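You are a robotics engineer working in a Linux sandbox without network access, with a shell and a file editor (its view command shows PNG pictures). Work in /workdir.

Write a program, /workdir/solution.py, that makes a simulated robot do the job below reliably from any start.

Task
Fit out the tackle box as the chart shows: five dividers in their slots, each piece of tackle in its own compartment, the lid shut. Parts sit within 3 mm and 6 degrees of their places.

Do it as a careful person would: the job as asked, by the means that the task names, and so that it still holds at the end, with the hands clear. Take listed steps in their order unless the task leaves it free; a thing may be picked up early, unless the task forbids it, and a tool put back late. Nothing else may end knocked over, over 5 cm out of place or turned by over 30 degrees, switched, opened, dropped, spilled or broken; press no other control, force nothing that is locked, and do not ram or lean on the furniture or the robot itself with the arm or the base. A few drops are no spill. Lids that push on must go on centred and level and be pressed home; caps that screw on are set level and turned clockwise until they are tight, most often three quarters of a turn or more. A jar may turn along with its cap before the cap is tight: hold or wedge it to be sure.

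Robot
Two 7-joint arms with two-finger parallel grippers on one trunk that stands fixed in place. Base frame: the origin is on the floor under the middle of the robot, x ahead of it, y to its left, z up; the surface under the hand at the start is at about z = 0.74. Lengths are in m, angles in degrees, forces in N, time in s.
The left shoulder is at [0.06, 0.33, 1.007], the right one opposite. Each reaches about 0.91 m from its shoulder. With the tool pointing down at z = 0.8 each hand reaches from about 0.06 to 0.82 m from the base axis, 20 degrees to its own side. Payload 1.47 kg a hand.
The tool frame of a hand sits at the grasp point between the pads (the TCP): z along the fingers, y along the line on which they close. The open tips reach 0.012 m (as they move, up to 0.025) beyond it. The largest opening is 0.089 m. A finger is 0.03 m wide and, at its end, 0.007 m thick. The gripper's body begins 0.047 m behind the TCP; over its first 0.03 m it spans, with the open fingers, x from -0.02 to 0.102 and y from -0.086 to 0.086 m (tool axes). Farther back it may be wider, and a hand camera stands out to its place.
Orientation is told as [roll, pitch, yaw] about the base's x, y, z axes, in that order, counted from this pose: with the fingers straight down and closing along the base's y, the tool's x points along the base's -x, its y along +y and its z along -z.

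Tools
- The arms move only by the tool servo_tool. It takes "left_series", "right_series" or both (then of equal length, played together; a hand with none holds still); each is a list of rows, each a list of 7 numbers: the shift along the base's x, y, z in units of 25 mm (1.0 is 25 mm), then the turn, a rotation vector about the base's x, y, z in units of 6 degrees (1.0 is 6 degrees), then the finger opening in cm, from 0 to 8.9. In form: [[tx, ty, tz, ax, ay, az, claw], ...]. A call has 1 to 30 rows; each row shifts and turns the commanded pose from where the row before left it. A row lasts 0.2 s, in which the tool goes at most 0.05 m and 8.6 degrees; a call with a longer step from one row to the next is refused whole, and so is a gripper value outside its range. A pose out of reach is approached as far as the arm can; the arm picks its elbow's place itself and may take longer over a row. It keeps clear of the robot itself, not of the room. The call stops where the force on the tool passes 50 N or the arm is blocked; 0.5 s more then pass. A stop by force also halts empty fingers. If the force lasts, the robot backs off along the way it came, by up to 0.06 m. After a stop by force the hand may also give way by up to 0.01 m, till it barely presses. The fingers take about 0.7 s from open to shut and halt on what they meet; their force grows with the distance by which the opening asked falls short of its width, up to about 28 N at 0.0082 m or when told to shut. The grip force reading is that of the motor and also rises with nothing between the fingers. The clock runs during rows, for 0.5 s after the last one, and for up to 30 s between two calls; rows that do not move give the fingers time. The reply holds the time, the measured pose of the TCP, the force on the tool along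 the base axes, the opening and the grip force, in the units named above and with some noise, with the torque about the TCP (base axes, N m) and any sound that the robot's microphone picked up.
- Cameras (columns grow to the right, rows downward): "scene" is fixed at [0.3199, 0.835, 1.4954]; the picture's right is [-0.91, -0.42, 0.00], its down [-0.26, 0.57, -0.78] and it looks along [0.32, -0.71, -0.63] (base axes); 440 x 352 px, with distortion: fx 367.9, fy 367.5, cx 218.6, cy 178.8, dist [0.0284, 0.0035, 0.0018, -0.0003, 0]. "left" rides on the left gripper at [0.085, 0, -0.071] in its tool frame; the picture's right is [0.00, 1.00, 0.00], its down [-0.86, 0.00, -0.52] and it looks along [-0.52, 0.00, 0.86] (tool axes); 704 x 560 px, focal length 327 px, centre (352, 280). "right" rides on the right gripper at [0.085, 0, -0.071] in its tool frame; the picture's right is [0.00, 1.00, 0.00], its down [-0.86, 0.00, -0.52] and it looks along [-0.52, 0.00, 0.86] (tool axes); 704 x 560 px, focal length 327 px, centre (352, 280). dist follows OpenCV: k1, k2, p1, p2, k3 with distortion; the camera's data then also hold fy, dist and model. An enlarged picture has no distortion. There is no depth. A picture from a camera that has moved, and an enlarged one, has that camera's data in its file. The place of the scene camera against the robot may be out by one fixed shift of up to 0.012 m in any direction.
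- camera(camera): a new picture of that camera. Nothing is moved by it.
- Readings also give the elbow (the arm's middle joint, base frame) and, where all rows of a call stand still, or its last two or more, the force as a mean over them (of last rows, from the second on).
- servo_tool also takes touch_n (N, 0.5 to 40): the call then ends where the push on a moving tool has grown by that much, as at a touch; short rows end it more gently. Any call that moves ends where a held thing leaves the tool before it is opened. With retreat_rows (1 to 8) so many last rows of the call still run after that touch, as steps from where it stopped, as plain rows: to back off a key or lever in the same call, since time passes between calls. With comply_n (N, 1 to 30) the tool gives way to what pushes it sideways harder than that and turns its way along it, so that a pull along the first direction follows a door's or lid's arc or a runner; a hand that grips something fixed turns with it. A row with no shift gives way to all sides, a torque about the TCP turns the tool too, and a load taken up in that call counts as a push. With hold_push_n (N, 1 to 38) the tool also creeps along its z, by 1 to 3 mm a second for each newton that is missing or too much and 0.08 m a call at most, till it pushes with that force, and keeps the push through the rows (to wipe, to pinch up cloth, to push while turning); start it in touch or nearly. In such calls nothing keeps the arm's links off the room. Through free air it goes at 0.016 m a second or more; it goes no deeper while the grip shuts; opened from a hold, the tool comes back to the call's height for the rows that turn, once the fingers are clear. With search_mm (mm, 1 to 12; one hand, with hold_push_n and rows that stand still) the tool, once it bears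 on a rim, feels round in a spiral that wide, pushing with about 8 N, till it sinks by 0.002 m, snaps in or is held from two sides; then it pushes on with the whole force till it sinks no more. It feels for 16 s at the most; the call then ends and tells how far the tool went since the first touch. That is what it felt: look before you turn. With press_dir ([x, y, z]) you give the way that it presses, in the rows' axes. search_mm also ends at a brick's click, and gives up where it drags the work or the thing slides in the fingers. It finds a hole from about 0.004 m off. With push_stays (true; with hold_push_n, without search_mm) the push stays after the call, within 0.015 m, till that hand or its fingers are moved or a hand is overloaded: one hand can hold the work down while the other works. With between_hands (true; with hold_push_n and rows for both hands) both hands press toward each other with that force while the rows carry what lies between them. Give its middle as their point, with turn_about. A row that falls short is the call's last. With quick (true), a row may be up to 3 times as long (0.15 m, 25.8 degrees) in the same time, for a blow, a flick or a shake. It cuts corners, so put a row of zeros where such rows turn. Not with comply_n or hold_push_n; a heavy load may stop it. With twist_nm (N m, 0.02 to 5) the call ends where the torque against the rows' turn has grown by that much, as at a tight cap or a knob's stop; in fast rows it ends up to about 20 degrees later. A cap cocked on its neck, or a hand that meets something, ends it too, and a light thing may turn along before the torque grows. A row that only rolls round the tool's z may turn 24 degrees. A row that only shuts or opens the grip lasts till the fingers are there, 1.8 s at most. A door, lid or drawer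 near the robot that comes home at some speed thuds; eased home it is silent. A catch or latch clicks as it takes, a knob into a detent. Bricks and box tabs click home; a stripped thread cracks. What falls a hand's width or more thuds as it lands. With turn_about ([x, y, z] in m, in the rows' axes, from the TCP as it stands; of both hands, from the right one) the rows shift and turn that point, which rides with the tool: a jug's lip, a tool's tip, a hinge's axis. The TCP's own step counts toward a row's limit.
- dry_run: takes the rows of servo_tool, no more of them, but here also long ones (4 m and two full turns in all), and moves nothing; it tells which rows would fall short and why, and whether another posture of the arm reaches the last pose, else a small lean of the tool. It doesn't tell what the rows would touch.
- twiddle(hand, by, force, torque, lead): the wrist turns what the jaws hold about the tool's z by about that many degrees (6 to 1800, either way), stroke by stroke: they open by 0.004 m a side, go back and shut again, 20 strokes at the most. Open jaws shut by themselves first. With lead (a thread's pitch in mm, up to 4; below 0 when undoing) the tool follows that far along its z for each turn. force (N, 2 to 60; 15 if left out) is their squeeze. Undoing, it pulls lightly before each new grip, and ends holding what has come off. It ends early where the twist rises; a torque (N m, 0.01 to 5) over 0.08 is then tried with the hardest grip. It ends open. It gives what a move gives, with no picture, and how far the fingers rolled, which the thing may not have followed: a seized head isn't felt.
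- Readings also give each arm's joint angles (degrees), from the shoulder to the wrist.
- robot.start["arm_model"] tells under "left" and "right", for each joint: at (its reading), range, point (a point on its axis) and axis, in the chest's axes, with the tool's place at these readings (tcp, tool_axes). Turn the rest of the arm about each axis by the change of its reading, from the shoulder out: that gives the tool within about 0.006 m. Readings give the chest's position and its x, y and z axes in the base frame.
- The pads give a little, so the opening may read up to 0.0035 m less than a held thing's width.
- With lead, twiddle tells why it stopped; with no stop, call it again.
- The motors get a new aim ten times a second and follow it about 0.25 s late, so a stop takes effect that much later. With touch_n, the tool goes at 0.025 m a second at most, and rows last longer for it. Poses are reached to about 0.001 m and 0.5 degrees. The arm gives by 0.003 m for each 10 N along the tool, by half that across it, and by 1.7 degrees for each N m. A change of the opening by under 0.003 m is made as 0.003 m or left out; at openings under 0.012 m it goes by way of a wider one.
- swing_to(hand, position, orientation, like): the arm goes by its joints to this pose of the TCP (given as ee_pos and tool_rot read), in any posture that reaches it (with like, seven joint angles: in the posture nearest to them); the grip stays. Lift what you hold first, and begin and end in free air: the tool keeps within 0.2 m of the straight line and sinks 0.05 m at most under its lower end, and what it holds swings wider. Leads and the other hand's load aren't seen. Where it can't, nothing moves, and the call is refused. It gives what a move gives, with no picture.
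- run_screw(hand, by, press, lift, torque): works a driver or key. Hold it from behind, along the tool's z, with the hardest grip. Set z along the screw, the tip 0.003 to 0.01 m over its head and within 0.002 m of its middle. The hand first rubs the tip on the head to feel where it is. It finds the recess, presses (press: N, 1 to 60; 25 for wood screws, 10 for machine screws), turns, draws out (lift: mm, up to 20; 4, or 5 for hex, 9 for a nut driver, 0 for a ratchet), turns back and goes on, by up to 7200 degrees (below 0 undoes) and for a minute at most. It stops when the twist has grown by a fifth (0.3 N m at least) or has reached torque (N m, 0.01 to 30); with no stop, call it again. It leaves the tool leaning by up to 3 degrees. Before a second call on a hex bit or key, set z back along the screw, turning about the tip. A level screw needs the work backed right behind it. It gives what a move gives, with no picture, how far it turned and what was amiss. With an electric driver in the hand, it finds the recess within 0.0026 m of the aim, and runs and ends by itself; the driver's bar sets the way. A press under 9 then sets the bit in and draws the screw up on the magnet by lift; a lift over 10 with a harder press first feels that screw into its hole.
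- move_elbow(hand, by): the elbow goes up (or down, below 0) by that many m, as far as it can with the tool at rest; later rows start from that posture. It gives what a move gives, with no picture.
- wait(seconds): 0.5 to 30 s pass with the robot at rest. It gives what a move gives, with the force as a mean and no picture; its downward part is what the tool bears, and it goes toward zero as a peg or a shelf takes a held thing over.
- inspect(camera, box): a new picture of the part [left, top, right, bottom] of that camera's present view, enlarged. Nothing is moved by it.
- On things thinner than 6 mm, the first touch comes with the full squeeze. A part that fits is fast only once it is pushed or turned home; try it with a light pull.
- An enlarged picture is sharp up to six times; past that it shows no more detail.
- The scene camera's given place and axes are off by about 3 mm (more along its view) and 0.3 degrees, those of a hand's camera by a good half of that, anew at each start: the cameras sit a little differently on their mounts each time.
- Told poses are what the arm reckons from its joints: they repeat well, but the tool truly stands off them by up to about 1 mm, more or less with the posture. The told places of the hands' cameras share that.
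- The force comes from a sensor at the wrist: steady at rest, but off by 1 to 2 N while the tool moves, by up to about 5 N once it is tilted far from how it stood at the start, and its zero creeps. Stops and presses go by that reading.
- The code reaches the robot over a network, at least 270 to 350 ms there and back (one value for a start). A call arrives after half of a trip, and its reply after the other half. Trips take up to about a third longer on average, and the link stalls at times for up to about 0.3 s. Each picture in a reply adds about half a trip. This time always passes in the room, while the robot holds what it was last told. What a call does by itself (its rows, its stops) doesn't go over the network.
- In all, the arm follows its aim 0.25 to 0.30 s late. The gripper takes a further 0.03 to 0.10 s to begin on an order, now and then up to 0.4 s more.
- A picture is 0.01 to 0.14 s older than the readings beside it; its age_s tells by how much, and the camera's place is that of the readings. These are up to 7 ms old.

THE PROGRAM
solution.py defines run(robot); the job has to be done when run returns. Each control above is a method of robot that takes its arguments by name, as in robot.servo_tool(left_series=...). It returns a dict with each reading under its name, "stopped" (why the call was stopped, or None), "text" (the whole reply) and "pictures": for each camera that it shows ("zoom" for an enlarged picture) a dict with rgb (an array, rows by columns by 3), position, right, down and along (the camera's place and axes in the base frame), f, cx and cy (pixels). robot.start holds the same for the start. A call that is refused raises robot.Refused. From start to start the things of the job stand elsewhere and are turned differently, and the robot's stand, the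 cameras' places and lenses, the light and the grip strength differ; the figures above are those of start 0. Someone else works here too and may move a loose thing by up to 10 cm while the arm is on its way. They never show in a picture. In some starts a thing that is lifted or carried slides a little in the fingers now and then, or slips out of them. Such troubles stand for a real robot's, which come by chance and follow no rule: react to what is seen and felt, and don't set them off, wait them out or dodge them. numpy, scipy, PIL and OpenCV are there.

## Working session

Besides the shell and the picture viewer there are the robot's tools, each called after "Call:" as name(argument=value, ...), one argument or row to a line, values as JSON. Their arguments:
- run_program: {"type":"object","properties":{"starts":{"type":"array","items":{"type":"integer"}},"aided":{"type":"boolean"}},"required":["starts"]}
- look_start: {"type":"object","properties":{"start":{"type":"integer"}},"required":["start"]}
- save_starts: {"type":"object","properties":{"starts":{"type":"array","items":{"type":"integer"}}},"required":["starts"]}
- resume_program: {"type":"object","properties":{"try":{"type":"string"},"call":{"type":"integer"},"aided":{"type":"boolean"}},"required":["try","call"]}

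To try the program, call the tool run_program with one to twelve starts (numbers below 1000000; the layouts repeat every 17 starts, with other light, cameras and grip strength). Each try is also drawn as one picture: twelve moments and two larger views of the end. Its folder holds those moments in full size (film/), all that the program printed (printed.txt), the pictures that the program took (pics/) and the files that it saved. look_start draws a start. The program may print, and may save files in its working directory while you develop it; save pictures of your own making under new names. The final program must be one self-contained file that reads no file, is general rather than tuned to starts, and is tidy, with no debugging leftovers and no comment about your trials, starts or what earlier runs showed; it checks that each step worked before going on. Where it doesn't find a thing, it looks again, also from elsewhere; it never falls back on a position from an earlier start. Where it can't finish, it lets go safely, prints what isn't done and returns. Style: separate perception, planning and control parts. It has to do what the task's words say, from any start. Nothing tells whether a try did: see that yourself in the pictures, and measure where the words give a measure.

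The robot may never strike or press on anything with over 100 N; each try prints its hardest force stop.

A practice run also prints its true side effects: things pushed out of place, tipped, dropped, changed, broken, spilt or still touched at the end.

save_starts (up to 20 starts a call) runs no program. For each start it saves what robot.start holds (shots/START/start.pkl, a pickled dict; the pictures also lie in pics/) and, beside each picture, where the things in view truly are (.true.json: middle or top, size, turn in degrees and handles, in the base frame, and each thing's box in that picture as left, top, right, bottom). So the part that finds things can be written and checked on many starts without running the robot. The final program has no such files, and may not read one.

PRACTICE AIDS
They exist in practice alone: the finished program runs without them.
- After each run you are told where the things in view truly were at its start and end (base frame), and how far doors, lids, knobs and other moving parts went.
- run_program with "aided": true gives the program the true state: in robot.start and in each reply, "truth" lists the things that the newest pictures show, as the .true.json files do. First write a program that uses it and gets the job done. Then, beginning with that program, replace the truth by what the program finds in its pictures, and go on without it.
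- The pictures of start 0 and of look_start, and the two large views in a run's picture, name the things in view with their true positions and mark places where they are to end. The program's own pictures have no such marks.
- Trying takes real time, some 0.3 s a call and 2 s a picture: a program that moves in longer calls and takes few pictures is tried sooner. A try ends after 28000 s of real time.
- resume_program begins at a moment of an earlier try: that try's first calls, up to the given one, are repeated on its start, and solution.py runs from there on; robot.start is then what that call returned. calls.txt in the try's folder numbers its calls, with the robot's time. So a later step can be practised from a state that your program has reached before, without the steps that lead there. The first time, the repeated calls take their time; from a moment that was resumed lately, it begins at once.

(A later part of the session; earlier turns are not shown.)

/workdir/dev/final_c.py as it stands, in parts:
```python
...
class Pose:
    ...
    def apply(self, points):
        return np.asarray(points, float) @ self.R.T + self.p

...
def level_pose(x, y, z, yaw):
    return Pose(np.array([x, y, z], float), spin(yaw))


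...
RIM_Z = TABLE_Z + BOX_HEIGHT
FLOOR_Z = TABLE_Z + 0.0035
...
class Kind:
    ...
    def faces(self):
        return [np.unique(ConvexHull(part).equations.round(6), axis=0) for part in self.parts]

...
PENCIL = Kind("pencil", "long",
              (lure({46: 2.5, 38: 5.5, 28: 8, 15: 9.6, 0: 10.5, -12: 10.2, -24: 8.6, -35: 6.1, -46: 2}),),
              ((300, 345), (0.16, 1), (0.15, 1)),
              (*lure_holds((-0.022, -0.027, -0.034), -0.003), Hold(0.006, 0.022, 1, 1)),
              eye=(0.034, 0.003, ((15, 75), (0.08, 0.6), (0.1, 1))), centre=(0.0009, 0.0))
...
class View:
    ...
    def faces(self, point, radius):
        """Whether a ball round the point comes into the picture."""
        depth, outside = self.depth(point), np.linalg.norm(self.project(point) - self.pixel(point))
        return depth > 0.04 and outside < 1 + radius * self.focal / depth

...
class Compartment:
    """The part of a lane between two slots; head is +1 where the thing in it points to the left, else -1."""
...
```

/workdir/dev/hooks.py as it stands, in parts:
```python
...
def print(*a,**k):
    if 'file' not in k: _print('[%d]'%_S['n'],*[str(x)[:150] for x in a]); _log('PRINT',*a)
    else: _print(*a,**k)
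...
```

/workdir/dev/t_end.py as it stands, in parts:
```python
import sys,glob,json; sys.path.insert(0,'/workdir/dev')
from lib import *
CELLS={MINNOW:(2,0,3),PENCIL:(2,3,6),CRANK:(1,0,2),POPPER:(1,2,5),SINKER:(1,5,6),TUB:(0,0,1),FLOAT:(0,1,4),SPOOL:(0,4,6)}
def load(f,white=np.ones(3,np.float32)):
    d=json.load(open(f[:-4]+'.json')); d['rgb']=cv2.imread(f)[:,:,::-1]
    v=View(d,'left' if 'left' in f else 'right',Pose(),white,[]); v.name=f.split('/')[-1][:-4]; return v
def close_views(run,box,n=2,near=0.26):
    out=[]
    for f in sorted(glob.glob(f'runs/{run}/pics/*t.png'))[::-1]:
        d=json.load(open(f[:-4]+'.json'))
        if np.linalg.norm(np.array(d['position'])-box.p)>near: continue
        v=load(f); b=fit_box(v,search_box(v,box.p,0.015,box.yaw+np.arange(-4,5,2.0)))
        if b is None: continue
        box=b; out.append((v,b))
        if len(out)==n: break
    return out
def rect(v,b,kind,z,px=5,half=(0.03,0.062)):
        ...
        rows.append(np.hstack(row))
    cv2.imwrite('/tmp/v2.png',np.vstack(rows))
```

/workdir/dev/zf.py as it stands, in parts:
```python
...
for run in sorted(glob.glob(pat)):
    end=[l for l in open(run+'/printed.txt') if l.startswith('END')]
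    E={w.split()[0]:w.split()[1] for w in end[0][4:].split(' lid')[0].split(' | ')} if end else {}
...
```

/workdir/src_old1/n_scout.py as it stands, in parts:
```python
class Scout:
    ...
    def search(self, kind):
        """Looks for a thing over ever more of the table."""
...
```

```bash
cd /workdir; cat > /tmp/p449.py <<'EOF'
import sys; sys.path.insert(0,'/workdir/dev')
from t_end import *
box=level_pose(0.534,-0.085,RIM_Z,2)
run='058_start449'
c=Compartment(*CELLS[PENCIL]); tgt=box.apply(c.middle)
tiles=[]
for f in sorted(glob.glob(f'runs/{run}/pics/*.png')):
    if 'scene' in f: continue
    n=int(f.split('/')[-1][:3])
    if n<330: continue
    d=json.load(open(f[:-4]+'.json'))
    if np.linalg.norm(np.array(d['position'])-tgt)>0.3: continue
    v=load(f)
    if not v.faces(tgt,0): continue
    im=rect(v,box,PENCIL,FLOOR_Z+0.008,2.4); cv2.putText(im,v.name,(3,15),0,0.45,(255,255,255),1); tiles.append(im)
print(len(tiles))
tiles=tiles[-40:]
while len(tiles)%10: tiles.append(tiles[0]*0)
cv2.imwrite('/tmp/v2.png',np.vstack([np.hstack(tiles[i:i+10]) for i in range(0,len(tiles),10)]))
EOF
python3 /tmp/p449.py
```

```text
39
```

View /tmp/v2.png

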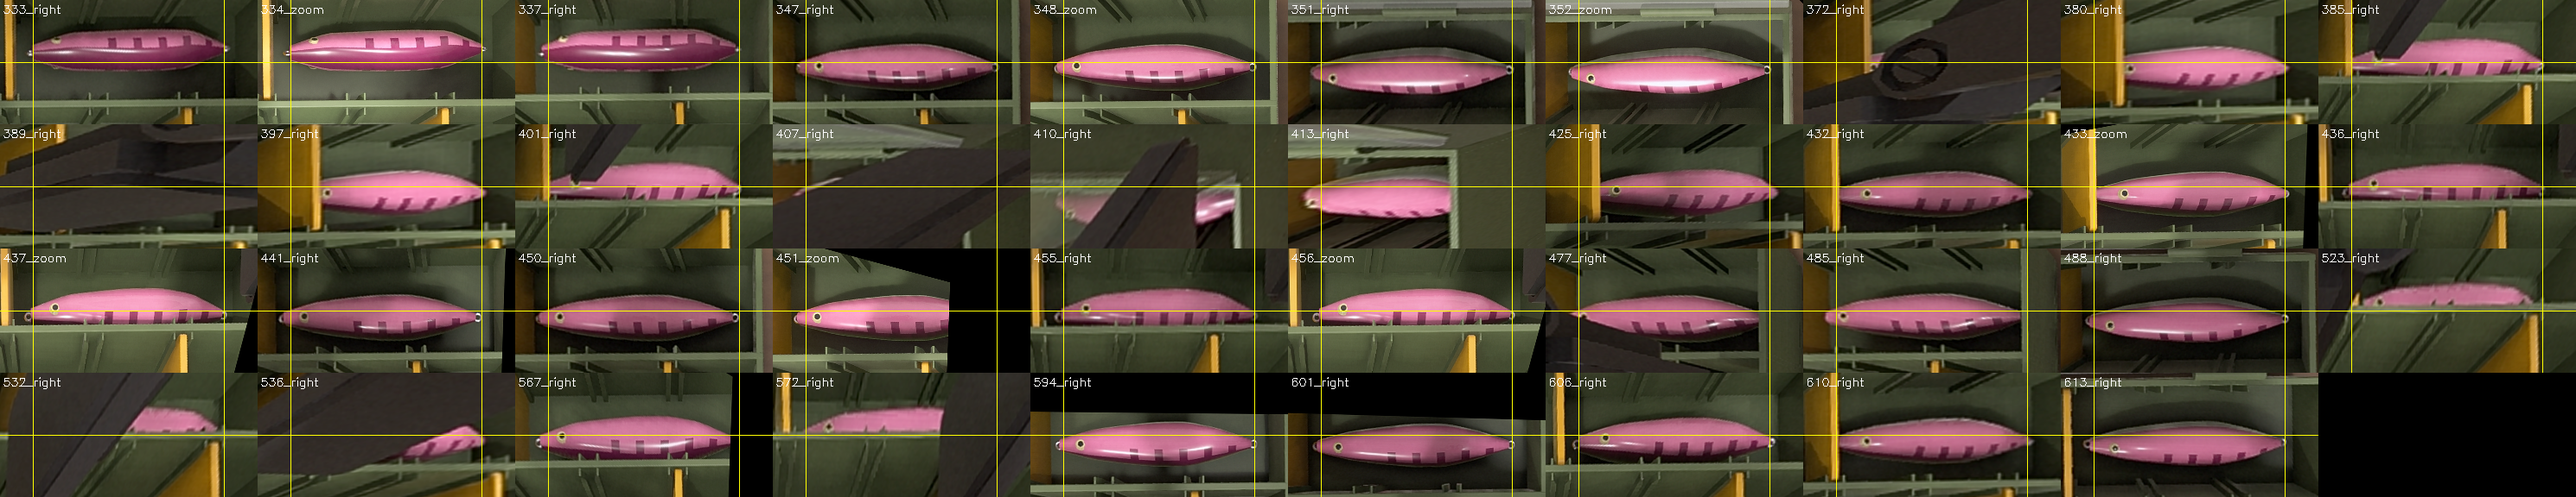

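```bash
cd /workdir; sed -n '300,470p' runs/058_start449/calls.txt | awk '{printf "%s:%s:%s  ", $1,$2,$4}' | fold -w 200; echo; ls runs/058_start449/pics | grep png | awk -F_ '$1>=320 && $1<=480' | tr '\n' ' '; sed -n '1876,1940p' solution.py; sed -n '950,1005p' solution.py
```

```text
300:551.3:servo_tool  301:552.9:servo_tool  302:554.7:servo_tool  303:555.2:dry_run  304:562.2:servo_tool  305:566.9:servo_tool  306:567.1:camera  307:567.8:inspect  308:568.4:dry_run  309:572.6:servo
_tool  310:572.9:camera  311:573.7:inspect  312:574.6:dry_run  313:577.3:servo_tool  314:577.6:camera  315:578.2:dry_run  316:581.7:servo_tool  317:582.0:camera  318:583.5:dry_run  319:585.7:servo_too
l  320:586.0:camera  321:587.4:servo_tool  322:589.7:servo_tool  323:591.7:servo_tool  324:593.1:servo_tool  325:595.1:servo_tool  326:598.4:servo_tool  327:598.6:camera  328:600.1:servo_tool  329:600
.4:camera  330:600.9:camera  331:601.4:inspect  332:604.3:servo_tool  333:605.5:servo_tool  334:607.2:servo_tool  335:609.0:servo_tool  336:609.4:dry_run  337:610.9:servo_tool  338:611.2:camera  339:6
11.9:inspect  340:612.4:dry_run  341:615.8:servo_tool  342:616.1:camera  343:616.9:inspect  344:617.9:dry_run  345:621.4:servo_tool  346:621.6:camera  347:623.2:servo_tool  348:625.3:servo_tool  349:6
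27.9:servo_tool  350:630.3:servo_tool  351:632.1:servo_tool  352:632.4:dry_run  353:633.9:servo_tool  354:634.2:camera  355:634.9:inspect  356:635.4:dry_run  357:638.6:servo_tool  358:638.9:camera  35
9:639.7:inspect  360:640.8:dry_run  361:647.8:servo_tool  362:651.4:servo_tool  363:651.7:camera  364:652.4:dry_run  365:656.2:servo_tool  366:656.5:camera  367:657.8:dry_run  368:661.8:servo_tool  36
9:662.1:camera  370:663.6:servo_tool  371:665.8:servo_tool  372:668.0:servo_tool  373:669.4:servo_tool  374:671.5:servo_tool  375:678.4:servo_tool  376:680.8:servo_tool  377:681.0:camera  378:682.5:se
rvo_tool  379:682.8:camera  380:683.2:camera  381:683.7:inspect  382:687.1:servo_tool  383:688.6:servo_tool  384:690.4:servo_tool  385:690.8:dry_run  386:692.6:servo_tool  387:692.9:camera  388:693.5:
inspect  389:694.0:dry_run  390:697.2:servo_tool  391:697.5:camera  392:698.4:inspect  393:699.3:dry_run  394:706.2:servo_tool  395:708.6:servo_tool  396:708.9:camera  397:710.5:servo_tool  398:712.5:
servo_tool  399:715.0:servo_tool  400:716.6:servo_tool  401:718.4:servo_tool  402:718.7:dry_run  403:720.3:servo_tool  404:720.6:camera  405:721.2:inspect  406:721.7:dry_run  407:728.6:servo_tool  408
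:731.0:servo_tool  409:731.3:camera  410:732.1:inspect  411:733.0:dry_run  412:739.8:servo_tool  413:743.4:servo_tool  414:743.7:camera  415:744.6:dry_run  416:748.0:servo_tool  417:748.3:camera  418:
749.8:dry_run  419:751.6:servo_tool  420:751.9:camera  421:753.4:servo_tool  422:755.6:servo_tool  423:757.6:servo_tool  424:759.0:servo_tool  425:761.0:servo_tool  426:763.3:servo_tool  427:763.5:cam
era  428:765.1:servo_tool  429:765.4:camera  430:765.9:camera  431:766.4:inspect  432:769.4:servo_tool  433:770.9:servo_tool  434:772.3:servo_tool  435:774.1:servo_tool  436:774.4:dry_run  437:776.0:s
ervo_tool  438:776.2:camera  439:777.3:dry_run  440:780.7:servo_tool  441:781.0:camera  442:783.2:dry_run  443:785.2:servo_tool  444:785.5:camera  445:786.3:dry_run  446:789.8:servo_tool  447:790.0:ca
mera  448:792.0:dry_run  449:793.9:servo_tool  450:794.2:camera  451:795.6:servo_tool  452:797.9:servo_tool  453:800.1:servo_tool  454:801.7:servo_tool  455:803.7:servo_tool  456:806.6:servo_tool  457
:806.9:camera  458:807.4:camera  459:807.9:inspect  460:811.0:servo_tool  461:812.5:servo_tool  462:814.3:servo_tool  463:814.6:dry_run  464:816.2:servo_tool  465:816.5:camera  466:817.4:inspect  467:
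824.4:servo_tool  468:827.6:servo_tool  469:827.9:dry_run  470:831.3:servo_tool  
328_right.png 329_zoom.png 333_right.png 334_zoom.png 337_right.png 347_right.png 348_zoom.png 351_right.png 352_zoom.png 355_right.png 359_right.png 362_right.png 369_left.png 371_left.png 372_right.png 373_zoom.png 380_right.png 381_zoom.png 385_right.png 386_zoom.png 389_right.png 397_right.png 398_zoom.png 401_right.png 402_zoom.png 407_right.png 410_right.png 413_right.png 421_left.png 424_left.png 425_right.png 426_zoom.png 432_right.png 433_zoom.png 436_right.png 437_zoom.png 441_right.png 450_right.png 451_zoom.png 455_right.png 456_zoom.png 460_right.png 463_right.png 466_right.png 474_left.png 476_left.png 477_right.png 478_zoom.png def crest_of(thing):
    """The middle of a thing's top."""
    points = thing.pose.apply(thing.kind.points)
    top = points[:, 2].max()
    return np.array([*points[points[:, 2] > top - 0.001, :2].mean(0), top])


def open_places(reach, thing, scene):
    """Costs and poses near by to which a thing can be drawn; those in which it can be gripped are the cheap ones.

    A long thing rolls when it is drawn sideways, so it is rather turned or drawn nearly along its length.
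    """
    kind, pose, box = thing.kind, thing.pose, scene.box
    near, is_long = nearby(scene.obstacles(thing), pose.p, 0.3), kind.form == "long"
    ways = (20, -20, 160, -160, 0, 180, 90, -90) if is_long else range(0, 360, 45)
    goals = [(150 * length + 8 * (is_long and abs(way) == 90), pose.shifted(length * spin(pose.yaw + way)[:, 0]))
             for way, length in product(ways, (0.012, 0.025, 0.04))]
    if scene.is_over_box(pose.p):
        aligned = pose.turned(UP * wrap(box.yaw + 90 - pose.yaw, 180)) if is_long else pose
        inward = -wrap(box.local(pose.p)[0], LANE_PITCH)
        goals += [(150 * abs(along), aligned.shifted(box.R @ [inward, along, 0]))
                  for along in (0, -0.005, 0.005, -0.012, 0.012)]
    else:
        goals = [goal for goal in goals if scene.room(np.array([2 * goal[1].p - pose.p]))[0] > 0.01]
        goals += [(abs(angle) / 15, pose.turned_about(crest_of(thing), UP * angle))
                  for angle in (-18, 18, -35, 35) if is_long]
    heights = pose.apply(kind.rough_skin)[:, 2]
    upper = kind.rough_skin[heights > heights.min() + 0.002]
    margin = min(clearance(pose.apply(upper), near), 0) - 0.001
    good = 0
    for cost, goal in sorted(goals, key=lambda goal: goal[0]):
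        if good < 6 and (goal.apart(pose)[0] > 0.003 or goal.apart(pose)[1] > 5) and all(
                is_clear(step.apply(upper), near, margin) for step in slide_between(pose, goal)):
            ease = next(plan_grasps(reach, Sighting(kind, goal), near), None)
            good += ease is not None
            yield min(cost + ease[0], 24) if ease else 32 - cost, goal


def plan_drags(reach, thing, goals, obstacles):
    """The ways, best first, to draw a thing to one of the goals with the shut fingers pressed on its top.

    Each is the goal and the tool's poses on the way.
    """
    crest, near, presses = crest_of(thing), nearby(obstacles, thing.pose.p, 0.3), []
    is_long = thing.kind.form == "long"
    for yaw, pitch, roll in product(range(0, 360, 45), (0, -15, 15, -30, 30), (0, -15, 15)):
        tool = tool_pose(crest, yaw + is_long * thing.pose.yaw, pitch, roll)
        tips = finger_points(tool, 0.0)
        tool = tool.shifted(crest - tips[tips[:, 2] < tips[:, 2].min() + 0.0005].mean(0))
        askew = 2 * abs(np.sin(np.radians(yaw))) + 20 * is_long * abs(tool.R[:, 2] @ thing.pose.R[:, 1])
        cost = reach.strain(tool.raised(0.02)) + 2 * lean_cost(tool.R[2, 2]) + askew
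        presses += [(cost + 300 * abs(aside), tool.shifted(aside * tool.R[:, 0]))
                    for aside in ((0,) if pitch else (0, -0.005, 0.005, -0.01, 0.01))]

    def work_out(tool, goal):
        way = [step @ thing.pose.inverse() @ tool for step in slide_between(thing.pose, goal)]
        if all(is_clear(finger_points(pose, 0.0), near, 0.0005) and is_clear(body_points(pose, 0.0), near, 0.006)
               for pose in [*way, tool.raised(0.012), tool.raised(0.03)]):
            return 0.0, (goal, way)
        return None

    options = [(press[0] + cost, press[1], goal) for press, (cost, goal) in product(presses, goals)]
    return (result for _, result in in_order(options, work_out))


def fit_lying(views, kind, pose, blocks):
    """The sighting near a pose whose height and tilt are known."""
    return fit_thing(views, kind, pose, LYING_SLACK, blocks, (0.004,), np.eye(3))


def edge_scores(view, kind, pose, others, blocks):
    """How well the thing's outline, moved from a pose to each of some others close by, parts light from dark."""
    contours, _ = cv2.findContours(drawn(view, kind, pose).astype(np.uint8), cv2.RETR_LIST, cv2.CHAIN_APPROX_NONE)
    pixels = np.concatenate([np.zeros((0, 1, 2)), *contours])[:, 0]
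    normals = (np.roll(pixels, -3, 0) - np.roll(pixels, 3, 0)) @ [[0, 1], [-1, 0]]
    normals *= 0.001 * view.focal / view.depth(pose.p) / (np.linalg.norm(normals, axis=1, keepdims=True) + 1e-9)
    pairs = np.array([pixels - normals, pixels + normals])[:, is_shown(view, kind, pose, pixels, blocks)]
    pairs = pose.local(view.on_level(pairs[:, ::len(pixels) // 150 + 1], pose.p[2]))
    points = np.array([other.apply(pairs) for other in others])
    light, own = view.sample(np.log(view.val + 0.05), points), view.sample(view.own_colour(kind), points)
    return (np.clip(light[:, 0] - light[:, 1], 0, 0.3) + 0.1 * (own[:, 0] - own[:, 1])).sum(1)


def eyelet_scores(view, kind, pose, others, blocks):
    """How well bright spots fit the eyelets at a lure's ends, when it is moved from a pose to each of some others."""
    ends = np.outer([kind.points[:, 0].min() - 0.001, kind.points[:, 0].max() + 0.001], [1, 0, 0])
    ends = ends[~view.hidden(view.project(pose.apply(ends)), view.depth(pose.apply(ends)) - 0.004, blocks)]
    size, light = 0.0013 * view.focal / view.depth(pose.p), np.log(view.rgb.min(2) + 0.05)
    spots = cv2.GaussianBlur(light, (0, 0), size) - cv2.GaussianBlur(light, (0, 0), 2 * size)
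    return 10 * np.clip(view.sample(spots, np.array([other.apply(ends) for other in others])), 0, 0.3).sum(1)


def sharpened(views, thing, blocks):
    """The sighting of a piece of tackle in the box, refined by its edges, as colours bleed over the dark floor."""
    if thing.kind in (DIVIDER, SINKER):
        return thing
    kind, pose, shifts = thing.kind, thing.pose, np.linspace(-0.004, 0.004, 17)
    measures = (edge_scores, eyelet_scores) if kind in LURES else (edge_scores,)
    if kind.form == "round":  # Only its top is lit.
        heights = kind.points @ pose.R[2]
        kind = replace(kind, parts=(kind.points[heights > heights.max() - 0.004],))
    moves = grid(shifts, shifts, [0.0], np.linspace(-5, 5, 11) if kind.form == "long" else [0.0])
    others = [pose.turned(UP * move[3]).shifted(move[:3]) for move in moves]
    scores = sum(measure(view.enlarged or view, kind, pose, others, blocks) for measure in measures for view in views)
    best = moves[scores >= scores.max() - 0.05 * abs(scores.max())].mean(0)
    return replace(thing, pose=pose.turned(UP * best[3]).shifted(best[:3]))


def stand_tub(views, tub, blocks):
    """The sighting of the tub upright on the box's floor, if the views show its label and rim that way; else None."""
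    circle, top = np.array([spin(angle)[:, 0] for angle in range(0, 360, 15)]), TUB.half[2] * UP

    def least_share(pose):
        label, rim = pose.p + top + 0.0088 * circle, pose.p + top + 0.012 * circle
        return min(min(view.sample(view.colour((0, 360), (0, 0.25), (0.25, 1)), label).mean(),
                       view.sample(view.own_colour(TUB), rim).mean() + 0.25) for view in views)

    best = max((sharpened(views, replace(tub, pose=TUB.resting(Pose(point), FLOOR_Z)), blocks)
                for point in (tub.pose.p, tub.pose.apply(top))), key=lambda one: least_share(one.pose))
    return best if least_share(best.pose) > 0.7 else None
```

```bash
cd /workdir; cat dev/build.sh; cat dev/hooks.py; cat dev/x44.py; cat dev/resume.py | head -60
```

```text
#!/bin/bash
# build.sh [extra files]: library -> dev/lib.py ; library + extra -> solution.py
cd /workdir; cat src/*.py > dev/lib.py
if [ "$1" == "lib" ]; then exit; fi
cat src/*.py "$@" > solution.py

# ---- dev hooks
import pickle as _pk, time as _tm, traceback as _tb
_S=dict(n=0,truth={},job=None,t0=_tm.time(),div=[],log=open('log.txt','w'),stops=0)
_KEY={'minnow':'minnow','pencil':'pencil','crank':'crank','popper':'popper','sinker':'sinker','bead tub':'tub','float':'float','leader spool':'spool','divider':'yellow divider'}
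def _log(*a):
    print('[%d %.0fs]'%(_S['n'],_S['job'].rig.readings['t'] if _S['job'] else 0),*a,file=_S['log'],flush=True)
_print=print
def print(*a,**k):
    if 'file' not in k: _print('[%d]'%_S['n'],*[str(x)[:150] for x in a]); _log('PRINT',*a)
    else: _print(*a,**k)
_call=Rig.call
def _c(self,control,**a):
    _S['n']+=1
    if _S['n']==_S.get('limit',1150): raise KeyboardInterrupt
    r=_call(self,control,**a)
    if r.get('truth') and control in('camera','inspect'):
        _S['last']=r['truth']
    extra=[l[:160] for l in r['text'].split('\n') if control=='servo_tool' and not l.startswith(('left_','right_','chest','t:')) and 'joints allow' not in l and l.strip()]
    if extra: _log('  reply',str(extra)[:130])
    if control=='dry_run' and 'fall short' in r['text']: _log('  dry',r['text'][:200].replace('\n',' '))
    if control=='swing_to': _log('unwound',a['hand'],_v(r[a['hand']+'_joint angles']))
    return r
Rig.call=_c
_look=Hand.look
def _l(self,at=None,zoom=1.0):
    v=_look(self,at,zoom); sc=_S['job'].scene; v.n=_S['n']; v.truth=_S.get('last')
    if _S.get('keep',True):
        _pk.dump(dict(pic=dict(rgb=(v.rgb*self.white*255).round().astype(np.uint8),position=v.camera.p,right=v.camera.R[:,0],down=v.camera.R[:,1],along=v.camera.R[:,2],f=v.focal,cx=v.centre[0]+.5,cy=v.centre[1]+.5),white=self.white,hands=[(b.pose.p,b.pose.R,b.half) for b in v.hands],truth=v.truth,box=sc.box and (sc.box.p,sc.box.R),side=self.side,seated=set(sc.seated),things=[(t.kind.name,t.pose.p,t.pose.R,t.match) for t in sc.things],tool=(self.pose.p,self.pose.R),load=self.load and (self.load.kind.name,self.load.pose.p,self.load.pose.R,self.load.width),board=sc.board and (sc.board.p,sc.board.R),rack=sc.rack and (sc.rack.p,sc.rack.R)),open('v%03d.pkl'%v.n,'wb'))
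    return v
Hand.look=_l
def _tr(kind,p):
    c=[t for t in (_S.get('last') or []) if _KEY[kind.name] in t['name']]
    return min(c,key=lambda t:np.linalg.norm(np.array(t['centre'])-p)) if c else None
def _v(a): return ','.join('%.0f'%x for x in a)
def _err(kind,pose):
    t=_tr(kind,pose.p); tilt=angle_between(pose.R[:,2],UP)
    if not t: return 'at %s y%.0f t%.0f'%(_v(pose.p*1000),pose.yaw,tilt)
    return 'err %s yaw %.0f tilt %.0f/%s'%(_v((pose.p-t['centre'])*1000),wrap(pose.yaw-t['yaw']-(90 if kind is DIVIDER else 180),180 if kind is DIVIDER else 360) if kind.form!='round' else 0,tilt,t['tilt'])
def _wrap(cls,name,after=None,before=None):
    f=getattr(cls,name); static=isinstance(cls.__dict__[name],staticmethod)
    def g(*a,**k):
        if before: before(*a,**k)
        t=_tm.time(); r=f(*a,**k); _S['dt']=_tm.time()-t
        if after: after(r,*a,**k)
        return r
    setattr(cls,name,staticmethod(g) if static else g)
def _t(p): return '%s y%.0f l%.0f'%(_v(p.p*1000),lean_and_yaw(p.R)[1],angle_between(p.R[:,2],-UP))
def _inbox(s,t):
    if t.kind is DIVIDER or not s.scene.is_over_box(t.pose.p): return ''
    c=s.scene.chart.compartments[t.kind]; return 'OFF %s y%.0f'%(_v((s.scene.box.local(t.pose.p)-c.middle)[:2]*1000),wrap(t.pose.yaw-s.scene.box.yaw-90))
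_wrap(Scout,'inspect',lambda r,s,t:_log('inspect',r,t.kind.name,'m%.2f'%t.match,_err(t.kind,t.pose),_inbox(s,t),[v.n for v in t.views]))
_wrap(Scout,'confirm',lambda r,s,h,t:_log('confirm',r,'m%.2f %s'%(t.match,_err(t.kind,t.pose))))
_wrap(Scout,'in_hand',lambda r,s,h:_log('in_hand',r,_err(h.load.kind,h.pose@h.load.pose),'moved %.1fmm %.1fdeg'%(1000*_S['held'].apart(h.load.pose)[0],_S['held'].apart(h.load.pose)[1]),'gap',h.gap),lambda s,h:_S.update(held=h.load.pose))
_wrap(Scout,'survey',lambda r,s,h,k,w=False:_log('survey',h.side,w,' '.join('%s %.2f'%(t.kind.name[:3],t.match) for t in s.scene.things if t.kind in k),'board',s.scene.board and _v(s.scene.board.p*1000),'rack',s.scene.rack and _v(s.scene.rack.p*1000)))
_wrap(Scout,'calibrate',lambda r,s,h:_log('cal',h.side,h.mount_error.p.round(4),turn_vector(h.mount_error.R).round(2),s.scene.box.p.round(4),round(s.scene.box.yaw,1)))
_wrap(Scout,'read_chart',lambda r,s:_log('chart',s.scene.chart.slots,[(c.lane,c.left,c.head) for c in s.scene.chart.compartments.values()]))
_wrap(Scout,'check_slot',lambda r,s,sl,v=None:_log('slot',sl,sl in s.scene.seated,_err(DIVIDER,divider_seat(s.scene.box,*sl))))
_wrap(Handler,'choose',lambda r,s,t,re,b=():_log('choose',t.kind.name,'%.0fs'%_S['dt'],r and '%s %s open %.0f/%.1f -> %s drop %.0f shift %.0f'%(r[0].side,_t(r[1].tool),1000*r[1].opening,1000*r[1].load.width,_t(r[2].tool),1000*r[2].drop,1000*np.linalg.norm(r[2].shift))))
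_wrap(Handler,'pick',lambda r,s,h,t,g:_log('picked gap',h.gap))
_wrap(Handler,'drag',lambda r,s,h,t,g:(print if r else _log)('drag',t.kind.name,r,len(g),_t(h.pose),'%.0fs'%_S['dt']))
_wrap(Handler,'put_on_table',lambda r,s,h,t:print('set down',s.scene.things[-1].kind.name,_v(s.scene.things[-1].pose.p*1000)))
_wrap(Handler,'let_go',None,lambda s,h,o,d:_log('let go',_t(h.pose),'drop %.0f'%(1000*d),'F',h.reading('ft_force')))
_gr=Hand.grip
def _g(self,gap):
    g=self.gap; _gr(self,gap)
    if _S.get('letting'): _log('   grip',g,'ask %.4f'%gap,'->',self.gap)
Hand.grip=_g
_wrap(Handler,'let_go',lambda r,s,h,o,d:(_S.update(letting=0),_log('   lifted F',h.reading('ft_force'))),lambda *a:_S.update(letting=1))
_wrap(Scout,'look_at_lid',lambda r,s:_log('lid',s.scene.lid,[t.get('now') for t in _S.get('last') or [] if 'lid' in t['name']]))
_mb=Scene.move_box
def _m(self,box):
    if self.box is not None and self.box.apart(box)[0]>0.006: print('box moved',_v((box.p-self.box.p)*1000))
    _mb(self,box)
Scene.move_box=_m
_att=Job.attempt
def _a(self,step,*a):
    def g(*a):
        try: return step(*a)
        except (ValueError,cv2.error): _print(_tb.format_exc()[-700:]); raise
    return _att(self,g,*a)
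Job.attempt=_a
def _verdict(job):
    T={}
    for cam in ('scene','left','right'):
        for t in job.rig.call('camera',camera=cam).get('truth') or []: T[t['name'],str(t['centre'])]=t
    T=list(T.values()); b=[t for t in T if t['name']=='tackle box']
    if not b: return
    box=level_pose(*b[0]['centre'][:2],RIM_Z,b[0]['yaw']+90); out=[]
    for k,c in job.scene.chart.compartments.items():
        for t in T:
            if _KEY[k.name] in t['name']:
                d=(box.local(t['centre'])-c.middle)*1000; out.append('%s %.0f,%.0f,%.0f%s t%d'%(k.name[:3],d[0],d[1],d[2]+33-1000*k.half[2],' y%d'%wrap(t['yaw']+180-box.yaw-90) if k.form=='long' else '',t['tilt']))
    _print('END',' | '.join(out),'lid',[t['now'] for t in T if 'lid' in t['name']])
def _main(job): job.do()
def run(robot):
    job=_S['job']=Job(robot)
    try:
        _main(job)
    except (Exception,KeyboardInterrupt): _print(_tb.format_exc()[-900:])
    finally:
        if job.scene.chart: _verdict(job)
        job.finish()
        _print('calls',_S['n'],'t',job.rig.readings['t'],'real %.0f'%(_tm.time()-_S['t0']))

_S['keep']=False
_v0=_verdict
def _verdict(job):
    import resource; _print('rss',resource.getrusage(resource.RUSAGE_SELF).ru_maxrss//1024)
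    for cam in ('left',):
        pass
    _v0(job)
def _restore(job,path,errs):
    d=_pk.load(open(path,'rb')); KN={k.name:k for k in (*TACKLE,DIVIDER)}
    sc=job.scene; sc.box=Pose(*d['box']); sc.seated=set(d['seated']); sc.things=[Sighting(KN[n],Pose(p,R),m) for n,p,R,m in d['things']]
    sc.board=Pose(*d['board']) if d.get('board') else None; sc.rack=Pose(*d['rack']) if d.get('rack') else None
```

```bash
cd /workdir; sed -i 's/if n<330: continue/if not 225<n<356: continue/; s/tiles=tiles\[-40:\]/tiles=tiles[-30:]/; s/%10/%6/; s/i:i+10/i:i+6/; s/len(tiles),10/len(tiles),6/' /tmp/p449.py; python3 /tmp/p449.py; sed -n '225,360p' runs/058_start449/calls.txt | awk '{printf "%s:%s ", $1,substr($4,1,3)}' | fold -w 200; echo; ls runs/058_start449/pics | grep png | awk -F_ '$1>=200 && $1<=360' | tr '\n' ' '; cat dev/t_ib7.py
```

```text
32
225:cam 226:ins 227:dry 228:ser 229:cam 230:ser 231:ser 232:ser 233:ser 234:ser 235:dry 236:ser 237:ser 238:cam 239:ins 240:dry 241:ser 242:cam 243:ins 244:dry 245:ser 246:cam 247:ser 248:ser 249:ser 
250:ser 251:ser 252:dry 253:ser 254:cam 255:ins 256:dry 257:ser 258:cam 259:ins 260:dry 261:ser 262:cam 263:ser 264:ser 265:ser 266:ser 267:ser 268:dry 269:ser 270:cam 271:ins 272:dry 273:ser 274:ser 
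275:cam 276:ins 277:dry 278:ser 279:cam 280:ser 281:ser 282:ser 283:ser 284:ser 285:dry 286:ser 287:ser 288:cam 289:ins 290:dry 291:ser 292:ser 293:cam 294:ins 295:dry 296:ser 297:cam 298:ser 299:ser 
300:ser 301:ser 302:ser 303:dry 304:ser 305:ser 306:cam 307:ins 308:dry 309:ser 310:cam 311:ins 312:dry 313:ser 314:cam 315:dry 316:ser 317:cam 318:dry 319:ser 320:cam 321:ser 322:ser 323:ser 324:ser 
325:ser 326:ser 327:cam 328:ser 329:cam 330:cam 331:ins 332:ser 333:ser 334:ser 335:ser 336:dry 337:ser 338:cam 339:ins 340:dry 341:ser 342:cam 343:ins 344:dry 345:ser 346:cam 347:ser 348:ser 349:ser 
350:ser 351:ser 352:dry 353:ser 354:cam 355:ins 356:dry 357:ser 358:cam 359:ins 360:dry 
202_left.png 203_zoom.png 206_left.png 207_zoom.png 210_right.png 214_right.png 222_right.png 231_right.png 235_right.png 238_right.png 245_left.png 248_left.png 249_right.png 250_zoom.png 256_right.png 257_zoom.png 260_right.png 261_zoom.png 265_right.png 274_right.png 275_zoom.png 279_right.png 280_zoom.png 283_right.png 292_right.png 293_zoom.png 296_right.png 297_zoom.png 300_right.png 309_right.png 310_zoom.png 314_right.png 315_zoom.png 318_right.png 328_right.png 329_zoom.png 333_right.png 334_zoom.png 337_right.png 347_right.png 348_zoom.png 351_right.png 352_zoom.png 355_right.png 359_right.png from ib import *
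C=[c for c in pickle.load(open('dev/ib.pkl','rb')) if c[0][1]==sys.argv[1]]; R=[]
for c in C:
    kind,vs,sc,bl,pose,err=get(c); s=sharpened(vs,fit_lying(vs,kind,pose,bl),bl); e=err(s.pose); R.append((np.hypot(*e[:2]),c,e,s,vs,bl))
print(' '.join('%.1f,%.1f,%.0f'%r[2] for r in R)); ims=[]
for _,c,e,s,vs,bl in sorted(R,key=lambda r:-r[0])[:6]:
    print(c[0],np.round(e,1)); ims+=[drawb(v,s.kind,s.pose,bl,0.0,.04,260) for v in vs]
mont('dev/a.png',ims,6)
```

View /tmp/v2.png

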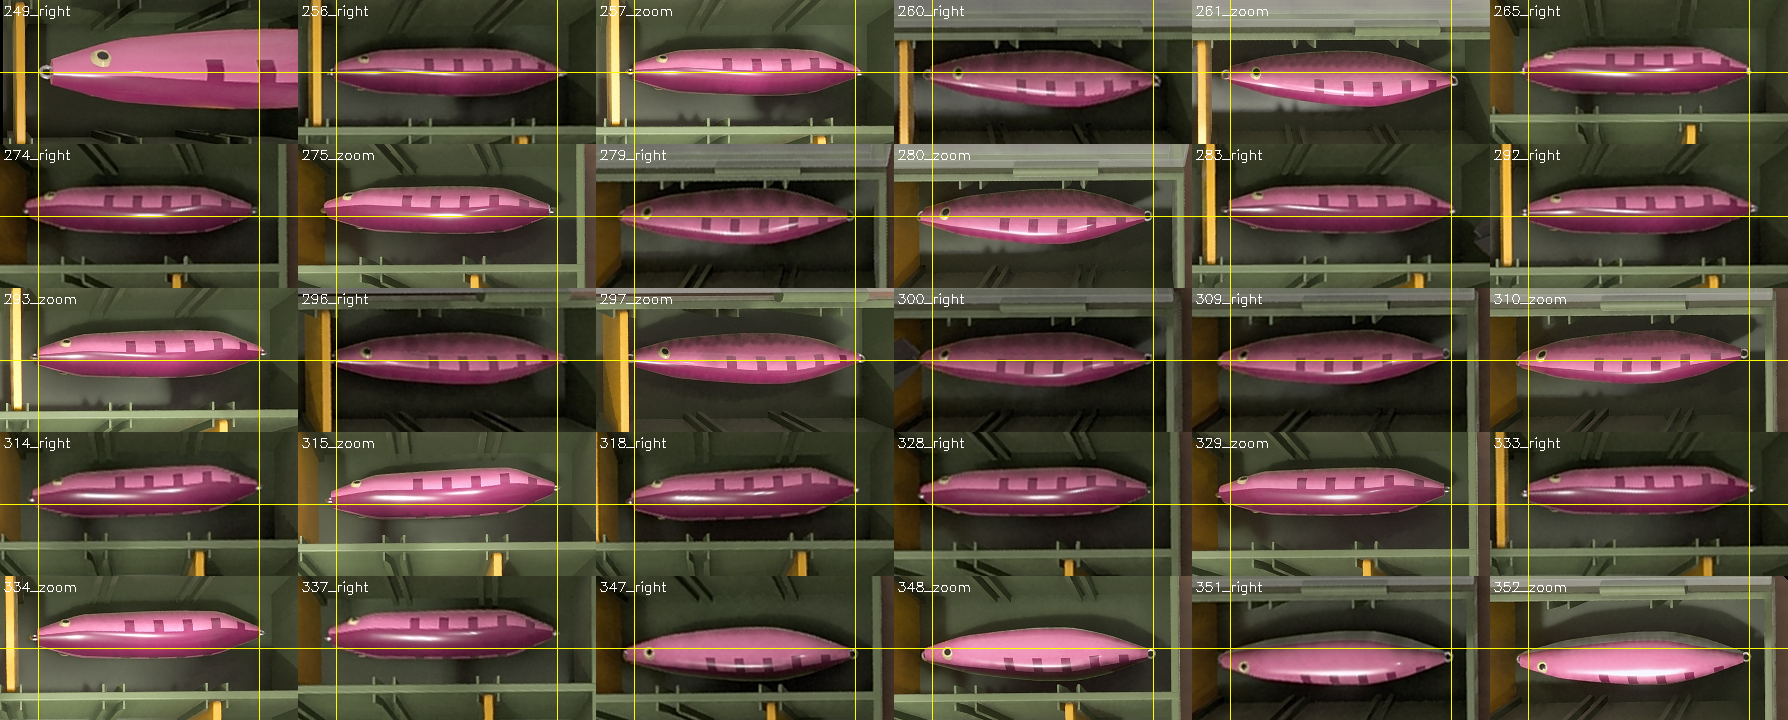

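```bash
cd /workdir; grep -H "^END" runs/04[5-9]*/printed.txt runs/05*/printed.txt | sed 's/runs\///; s/\/printed.txt//' | python3 -c "
import sys,re
n=0
for l in sys.stdin:
    n+=1
    bad=[w.strip() for w in l.split('END')[1].split('|') if re.search(r' t(\d+)',w) and 8<int(re.search(r' t(\d+)',w).group(1))]
    if bad: print(l.split(':')[0],bad)
print(n)
"; sed -n '305,404p' solution.py
```

```text
046_start246 ['flo 1,5,0 y0 t19']
047_start246 ['flo -0,4,0 y1 t19']
048_start246 ['flo 1,-3,0 y0 t19']
050_start310 ['flo -0,1,0 y-1 t19']
050_start311 ['flo 1,0,0 y-1 t19']
050_start312 ['cra -4,2,5 y40 t90', 'flo -0,-2,0 y1 t19']
050_start313 ['flo 1,0,0 y0 t19']
050_start314 ['flo -0,0,0 y0 t19']
050_start315 ['flo 0,-2,0 y2 t54']
050_start316 ['bea 2,-0,1 t180', 'flo 0,1,0 y2 t54']
050_start317 ['flo -1,0,0 y-1 t19']
050_start319 ['flo -1,4,0 y1 t19']
051_start312 ['cra 2,0,5 y0 t90', 'bea 70,-551,-1 t86', 'flo 216,-237,8 y-167 t19']
054_start425 ['min 2,-1,2 y-2 t134', 'flo 3,2,0 y-5 t54']
054_start426 ['flo -4,0,0 y2 t19']
054_start427 ['flo 0,-2,0 y0 t19']
054_start428 ['flo -0,-0,0 y0 t19']
054_start429 ['flo -1,0,0 y0 t19']
054_start430 ['flo -0,1,0 y1 t19']
054_start432 ['flo -1,0,0 y1 t19']
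054_start433 ['flo 1,0,0 y0 t19']
054_start435 ['flo 0,-2,0 y-1 t19']
055_start426 ['flo -1,1,0 y0 t19 lid [125.0]']
056_start425 ['min 1,-0,2 y-2 t134', 'flo -0,0,0 y1 t19']
057_start436 ['flo 1,0,0 y1 t54']
057_start437 ['flo 2,1,0 y1 t19']
057_start438 ['flo 0,1,0 y0 t19']
057_start439 ['flo -0,-0,0 y0 t19']
057_start440 ['flo 1,0,0 y1 t54']
057_start441 ['flo 0,0,0 y0 t19']
057_start442 ['min 2,1,2 y-2 t134', 'flo -0,-1,0 y-1 t19']
057_start443 ['flo 0,-1,0 y-1 t19']
057_start444 ['flo -1,0,0 y0 t19']
057_start445 ['flo 1,-0,0 y0 t19']
34

@dataclass(frozen=True, eq=False)
class Kind:
    """A kind of thing: its convex parts, and the ranges of hue, saturation and value of its own colour.

    A long thing has x toward its head or its white stem, a round one z along its axis, a plate y through its faces.
    A mottled thing shows its colours on at least the coloured share of its outline, round the mark along its x.
    It lies at the pitch. The shades are its colours where it mirrors a lamp or lies in the dark. An eye is given by its
    place along x, how far to either side it may show, and the colour of its ring. Counting lip and eyelets, its middle
    lies at the centre in its x and y.
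    """
    name: str
    form: str
    parts: tuple
    colour: tuple
    holds: tuple = ()
    mottled: bool = True
    coloured: float = 0.3
    mark: float = 0.0
    pitch: float = 0.0
    shades: tuple = ()
    eye: tuple = None
    centre: tuple = (0.0, 0.0)

    @cached_property
    def points(self):
        return np.concatenate(self.parts)

    @cached_property
    def half(self):
        return np.abs(self.points).max(0)

    @cached_property
    def faces(self):
        return [np.unique(ConvexHull(part).equations.round(6), axis=0) for part in self.parts]

    @cached_property
    def skin(self):
        """Points about a millimetre apart along all of the thing's edges."""
        edges = [part[[face[corner - 1], face[corner]]] for part in self.parts for face in ConvexHull(part).simplices
                 for corner in range(3)]
        points = np.concatenate([np.linspace(*edge, int(np.linalg.norm(edge[1] - edge[0]) / 0.001) + 2)
                                 for edge in edges])
        return points[np.unique(points.round(3), axis=0, return_index=True)[1]]

    @cached_property
    def rough_skin(self):
        return self.skin[np.unique(np.round(self.skin / 0.004), axis=0, return_index=True)[1]]

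    def resting(self, pose, z):
        """The pose at that height at which the thing's lowest point lies on the level z."""
        return pose.raised(z - pose.apply(self.points)[:, 2].min())


MINNOW = Kind("minnow", "long", (lure({44: 2, 37: 5.5, 29: 8.3, 19: 9.9, 9: 10.2, -1: 9.6, -11: 8.2, -46: 2}),),
              ((100, 150), (0.3, 1), (0.12, 1)), lure_holds((-0.021, -0.015, -0.03), 0.007), centre=(0.0004, 0.0008))
PENCIL = Kind("pencil", "long",
              (lure({46: 2.5, 38: 5.5, 28: 8, 15: 9.6, 0: 10.5, -12: 10.2, -24: 8.6, -35: 6.1, -46: 2}),),
              ((300, 345), (0.16, 1), (0.15, 1)),
              (*lure_holds((-0.022, -0.027, -0.034), -0.003), Hold(0.006, 0.022, 1, 1)),
              eye=(0.034, 0.003, ((15, 75), (0.08, 0.6), (0.1, 1))), centre=(0.0009, 0.0))
CRANK = Kind("crank", "long",
             (lure({27: 2, 23: 7.5, 16.5: 10.8, 9.5: 12.3, 2.5: 12.5, -6.5: 11, -15.5: 7.5, -27.5: 2}),),
             ((19, 31), (0.62, 1), (0.2, 1)), lure_holds((-0.0055, -0.008, -0.0155), 0.0035),
             shades=(((22, 38), (0.54, 1), (0.88, 1)),), eye=(0.0165, 0.006, ((35, 75), (0.15, 0.55), (0.1, 1))),
             centre=(0.0014, 0.0))
POPPER = Kind("popper", "long", (lure({40: 11, 10: 11.5, 0: 11, -10: 9.3, -20: 7, -40: 2.3}),),
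              ((347, 369), (0.42, 1), (0.12, 1)), lure_holds((-0.019, -0.014, -0.027), 0.005), mark=-0.005)
FLOAT = Kind("float", "long", (spindle({27: 1.3, 10: 4.8, -2: 7.5, -10: 8.8, -15: 8.8, -22: 6, -26: 2}),
                               spindle({50: 1.3, 20: 1.3}), spindle({-20: 2, -50: 2})),
             ((6, 20), (0.58, 1), (0.2, 1)),
             (Hold(0.0055, -0.002), Hold(0.0055, -0.009, 0, 0.5), Hold(0.0055, 0.004, 1, 4), Hold(0.0035, 0.013, 1, 8),
              Hold(0.003, 0.016, 1, 12), Hold(0.0026, 0.019, 1, 14), Hold(0.0022, 0.022, 1, 16)),
             coloured=0.18, mark=-0.026, pitch=7.0)
SINKER = Kind("sinker", "round", (drum({-11.5: 9, -3: 11.15, 1: 10.4, 6: 8, 11: 3.5}),),
              ((0, 360), (0, 0.17), (0.1, 0.62)), (Hold(0.0058),), coloured=0.4)
TUB = Kind("bead tub", "round", (drum({-11: 12, 5.5: 12}), drum({5.5: 13, 11: 13})), ((240, 290), (0.3, 1), (0.08, 1)),
           (Hold(-0.0062, cost=1), Hold(0.002)), coloured=0.2)
SPOOL = Kind("leader spool", "round", (drum({-8: 21, 8: 21}),), ((200, 235), (0.35, 1), (0.1, 1)), (Hold(0.002),),
             coloured=0.15)
SNUG = (SINKER, CRANK)  # The fingers that hold these fill a lane from wall to wall.
LURES = (MINNOW, PENCIL, CRANK, POPPER)
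TACKLE = (*LURES, SINKER, TUB, FLOAT, SPOOL)

DIVIDER = Kind("divider", "plate", (slab(50, 3, 31),), ((30, 50), (0.54, 1), (0.18, 1)), (Hold(0.001),), mottled=False,
               shades=(((35, 55), (0.425, 1), (0.66, 1)), ((30, 50), (0.7, 1), (0.08, 1)),
                       ((50, 62), (0.36, 1), (0.78, 1))))
SHINING_EDGE = ((36, 66), (0.12, 1), (0.6, 1))
DIVIDER_COUNT = 5
DRAWING_HALF = np.array([0.1125, 0.16])
TABLE_WOOD = ((14, 30), (0.12, 0.65), (0.12, 1))
LIGHT_WOOD = ((30, 45), (0.15, 1), (0.15, 1))
BOARD = Kind("tackle board", "board", (slab(220, 230, 12),), LIGHT_WOOD, mottled=False)
RACK = Kind("divider rack", "board", (slab(100, 200, 12),), LIGHT_WOOD, mottled=False)
BOARD_Z = TABLE_Z + 2 * BOARD.half[2]

TABLE = Block.spanning((0.1, -1.5, 0), (1.5, 1.5, TABLE_Z))
RACK_PITCH, RAIL_HEIGHT = 0.04, 0.008
```

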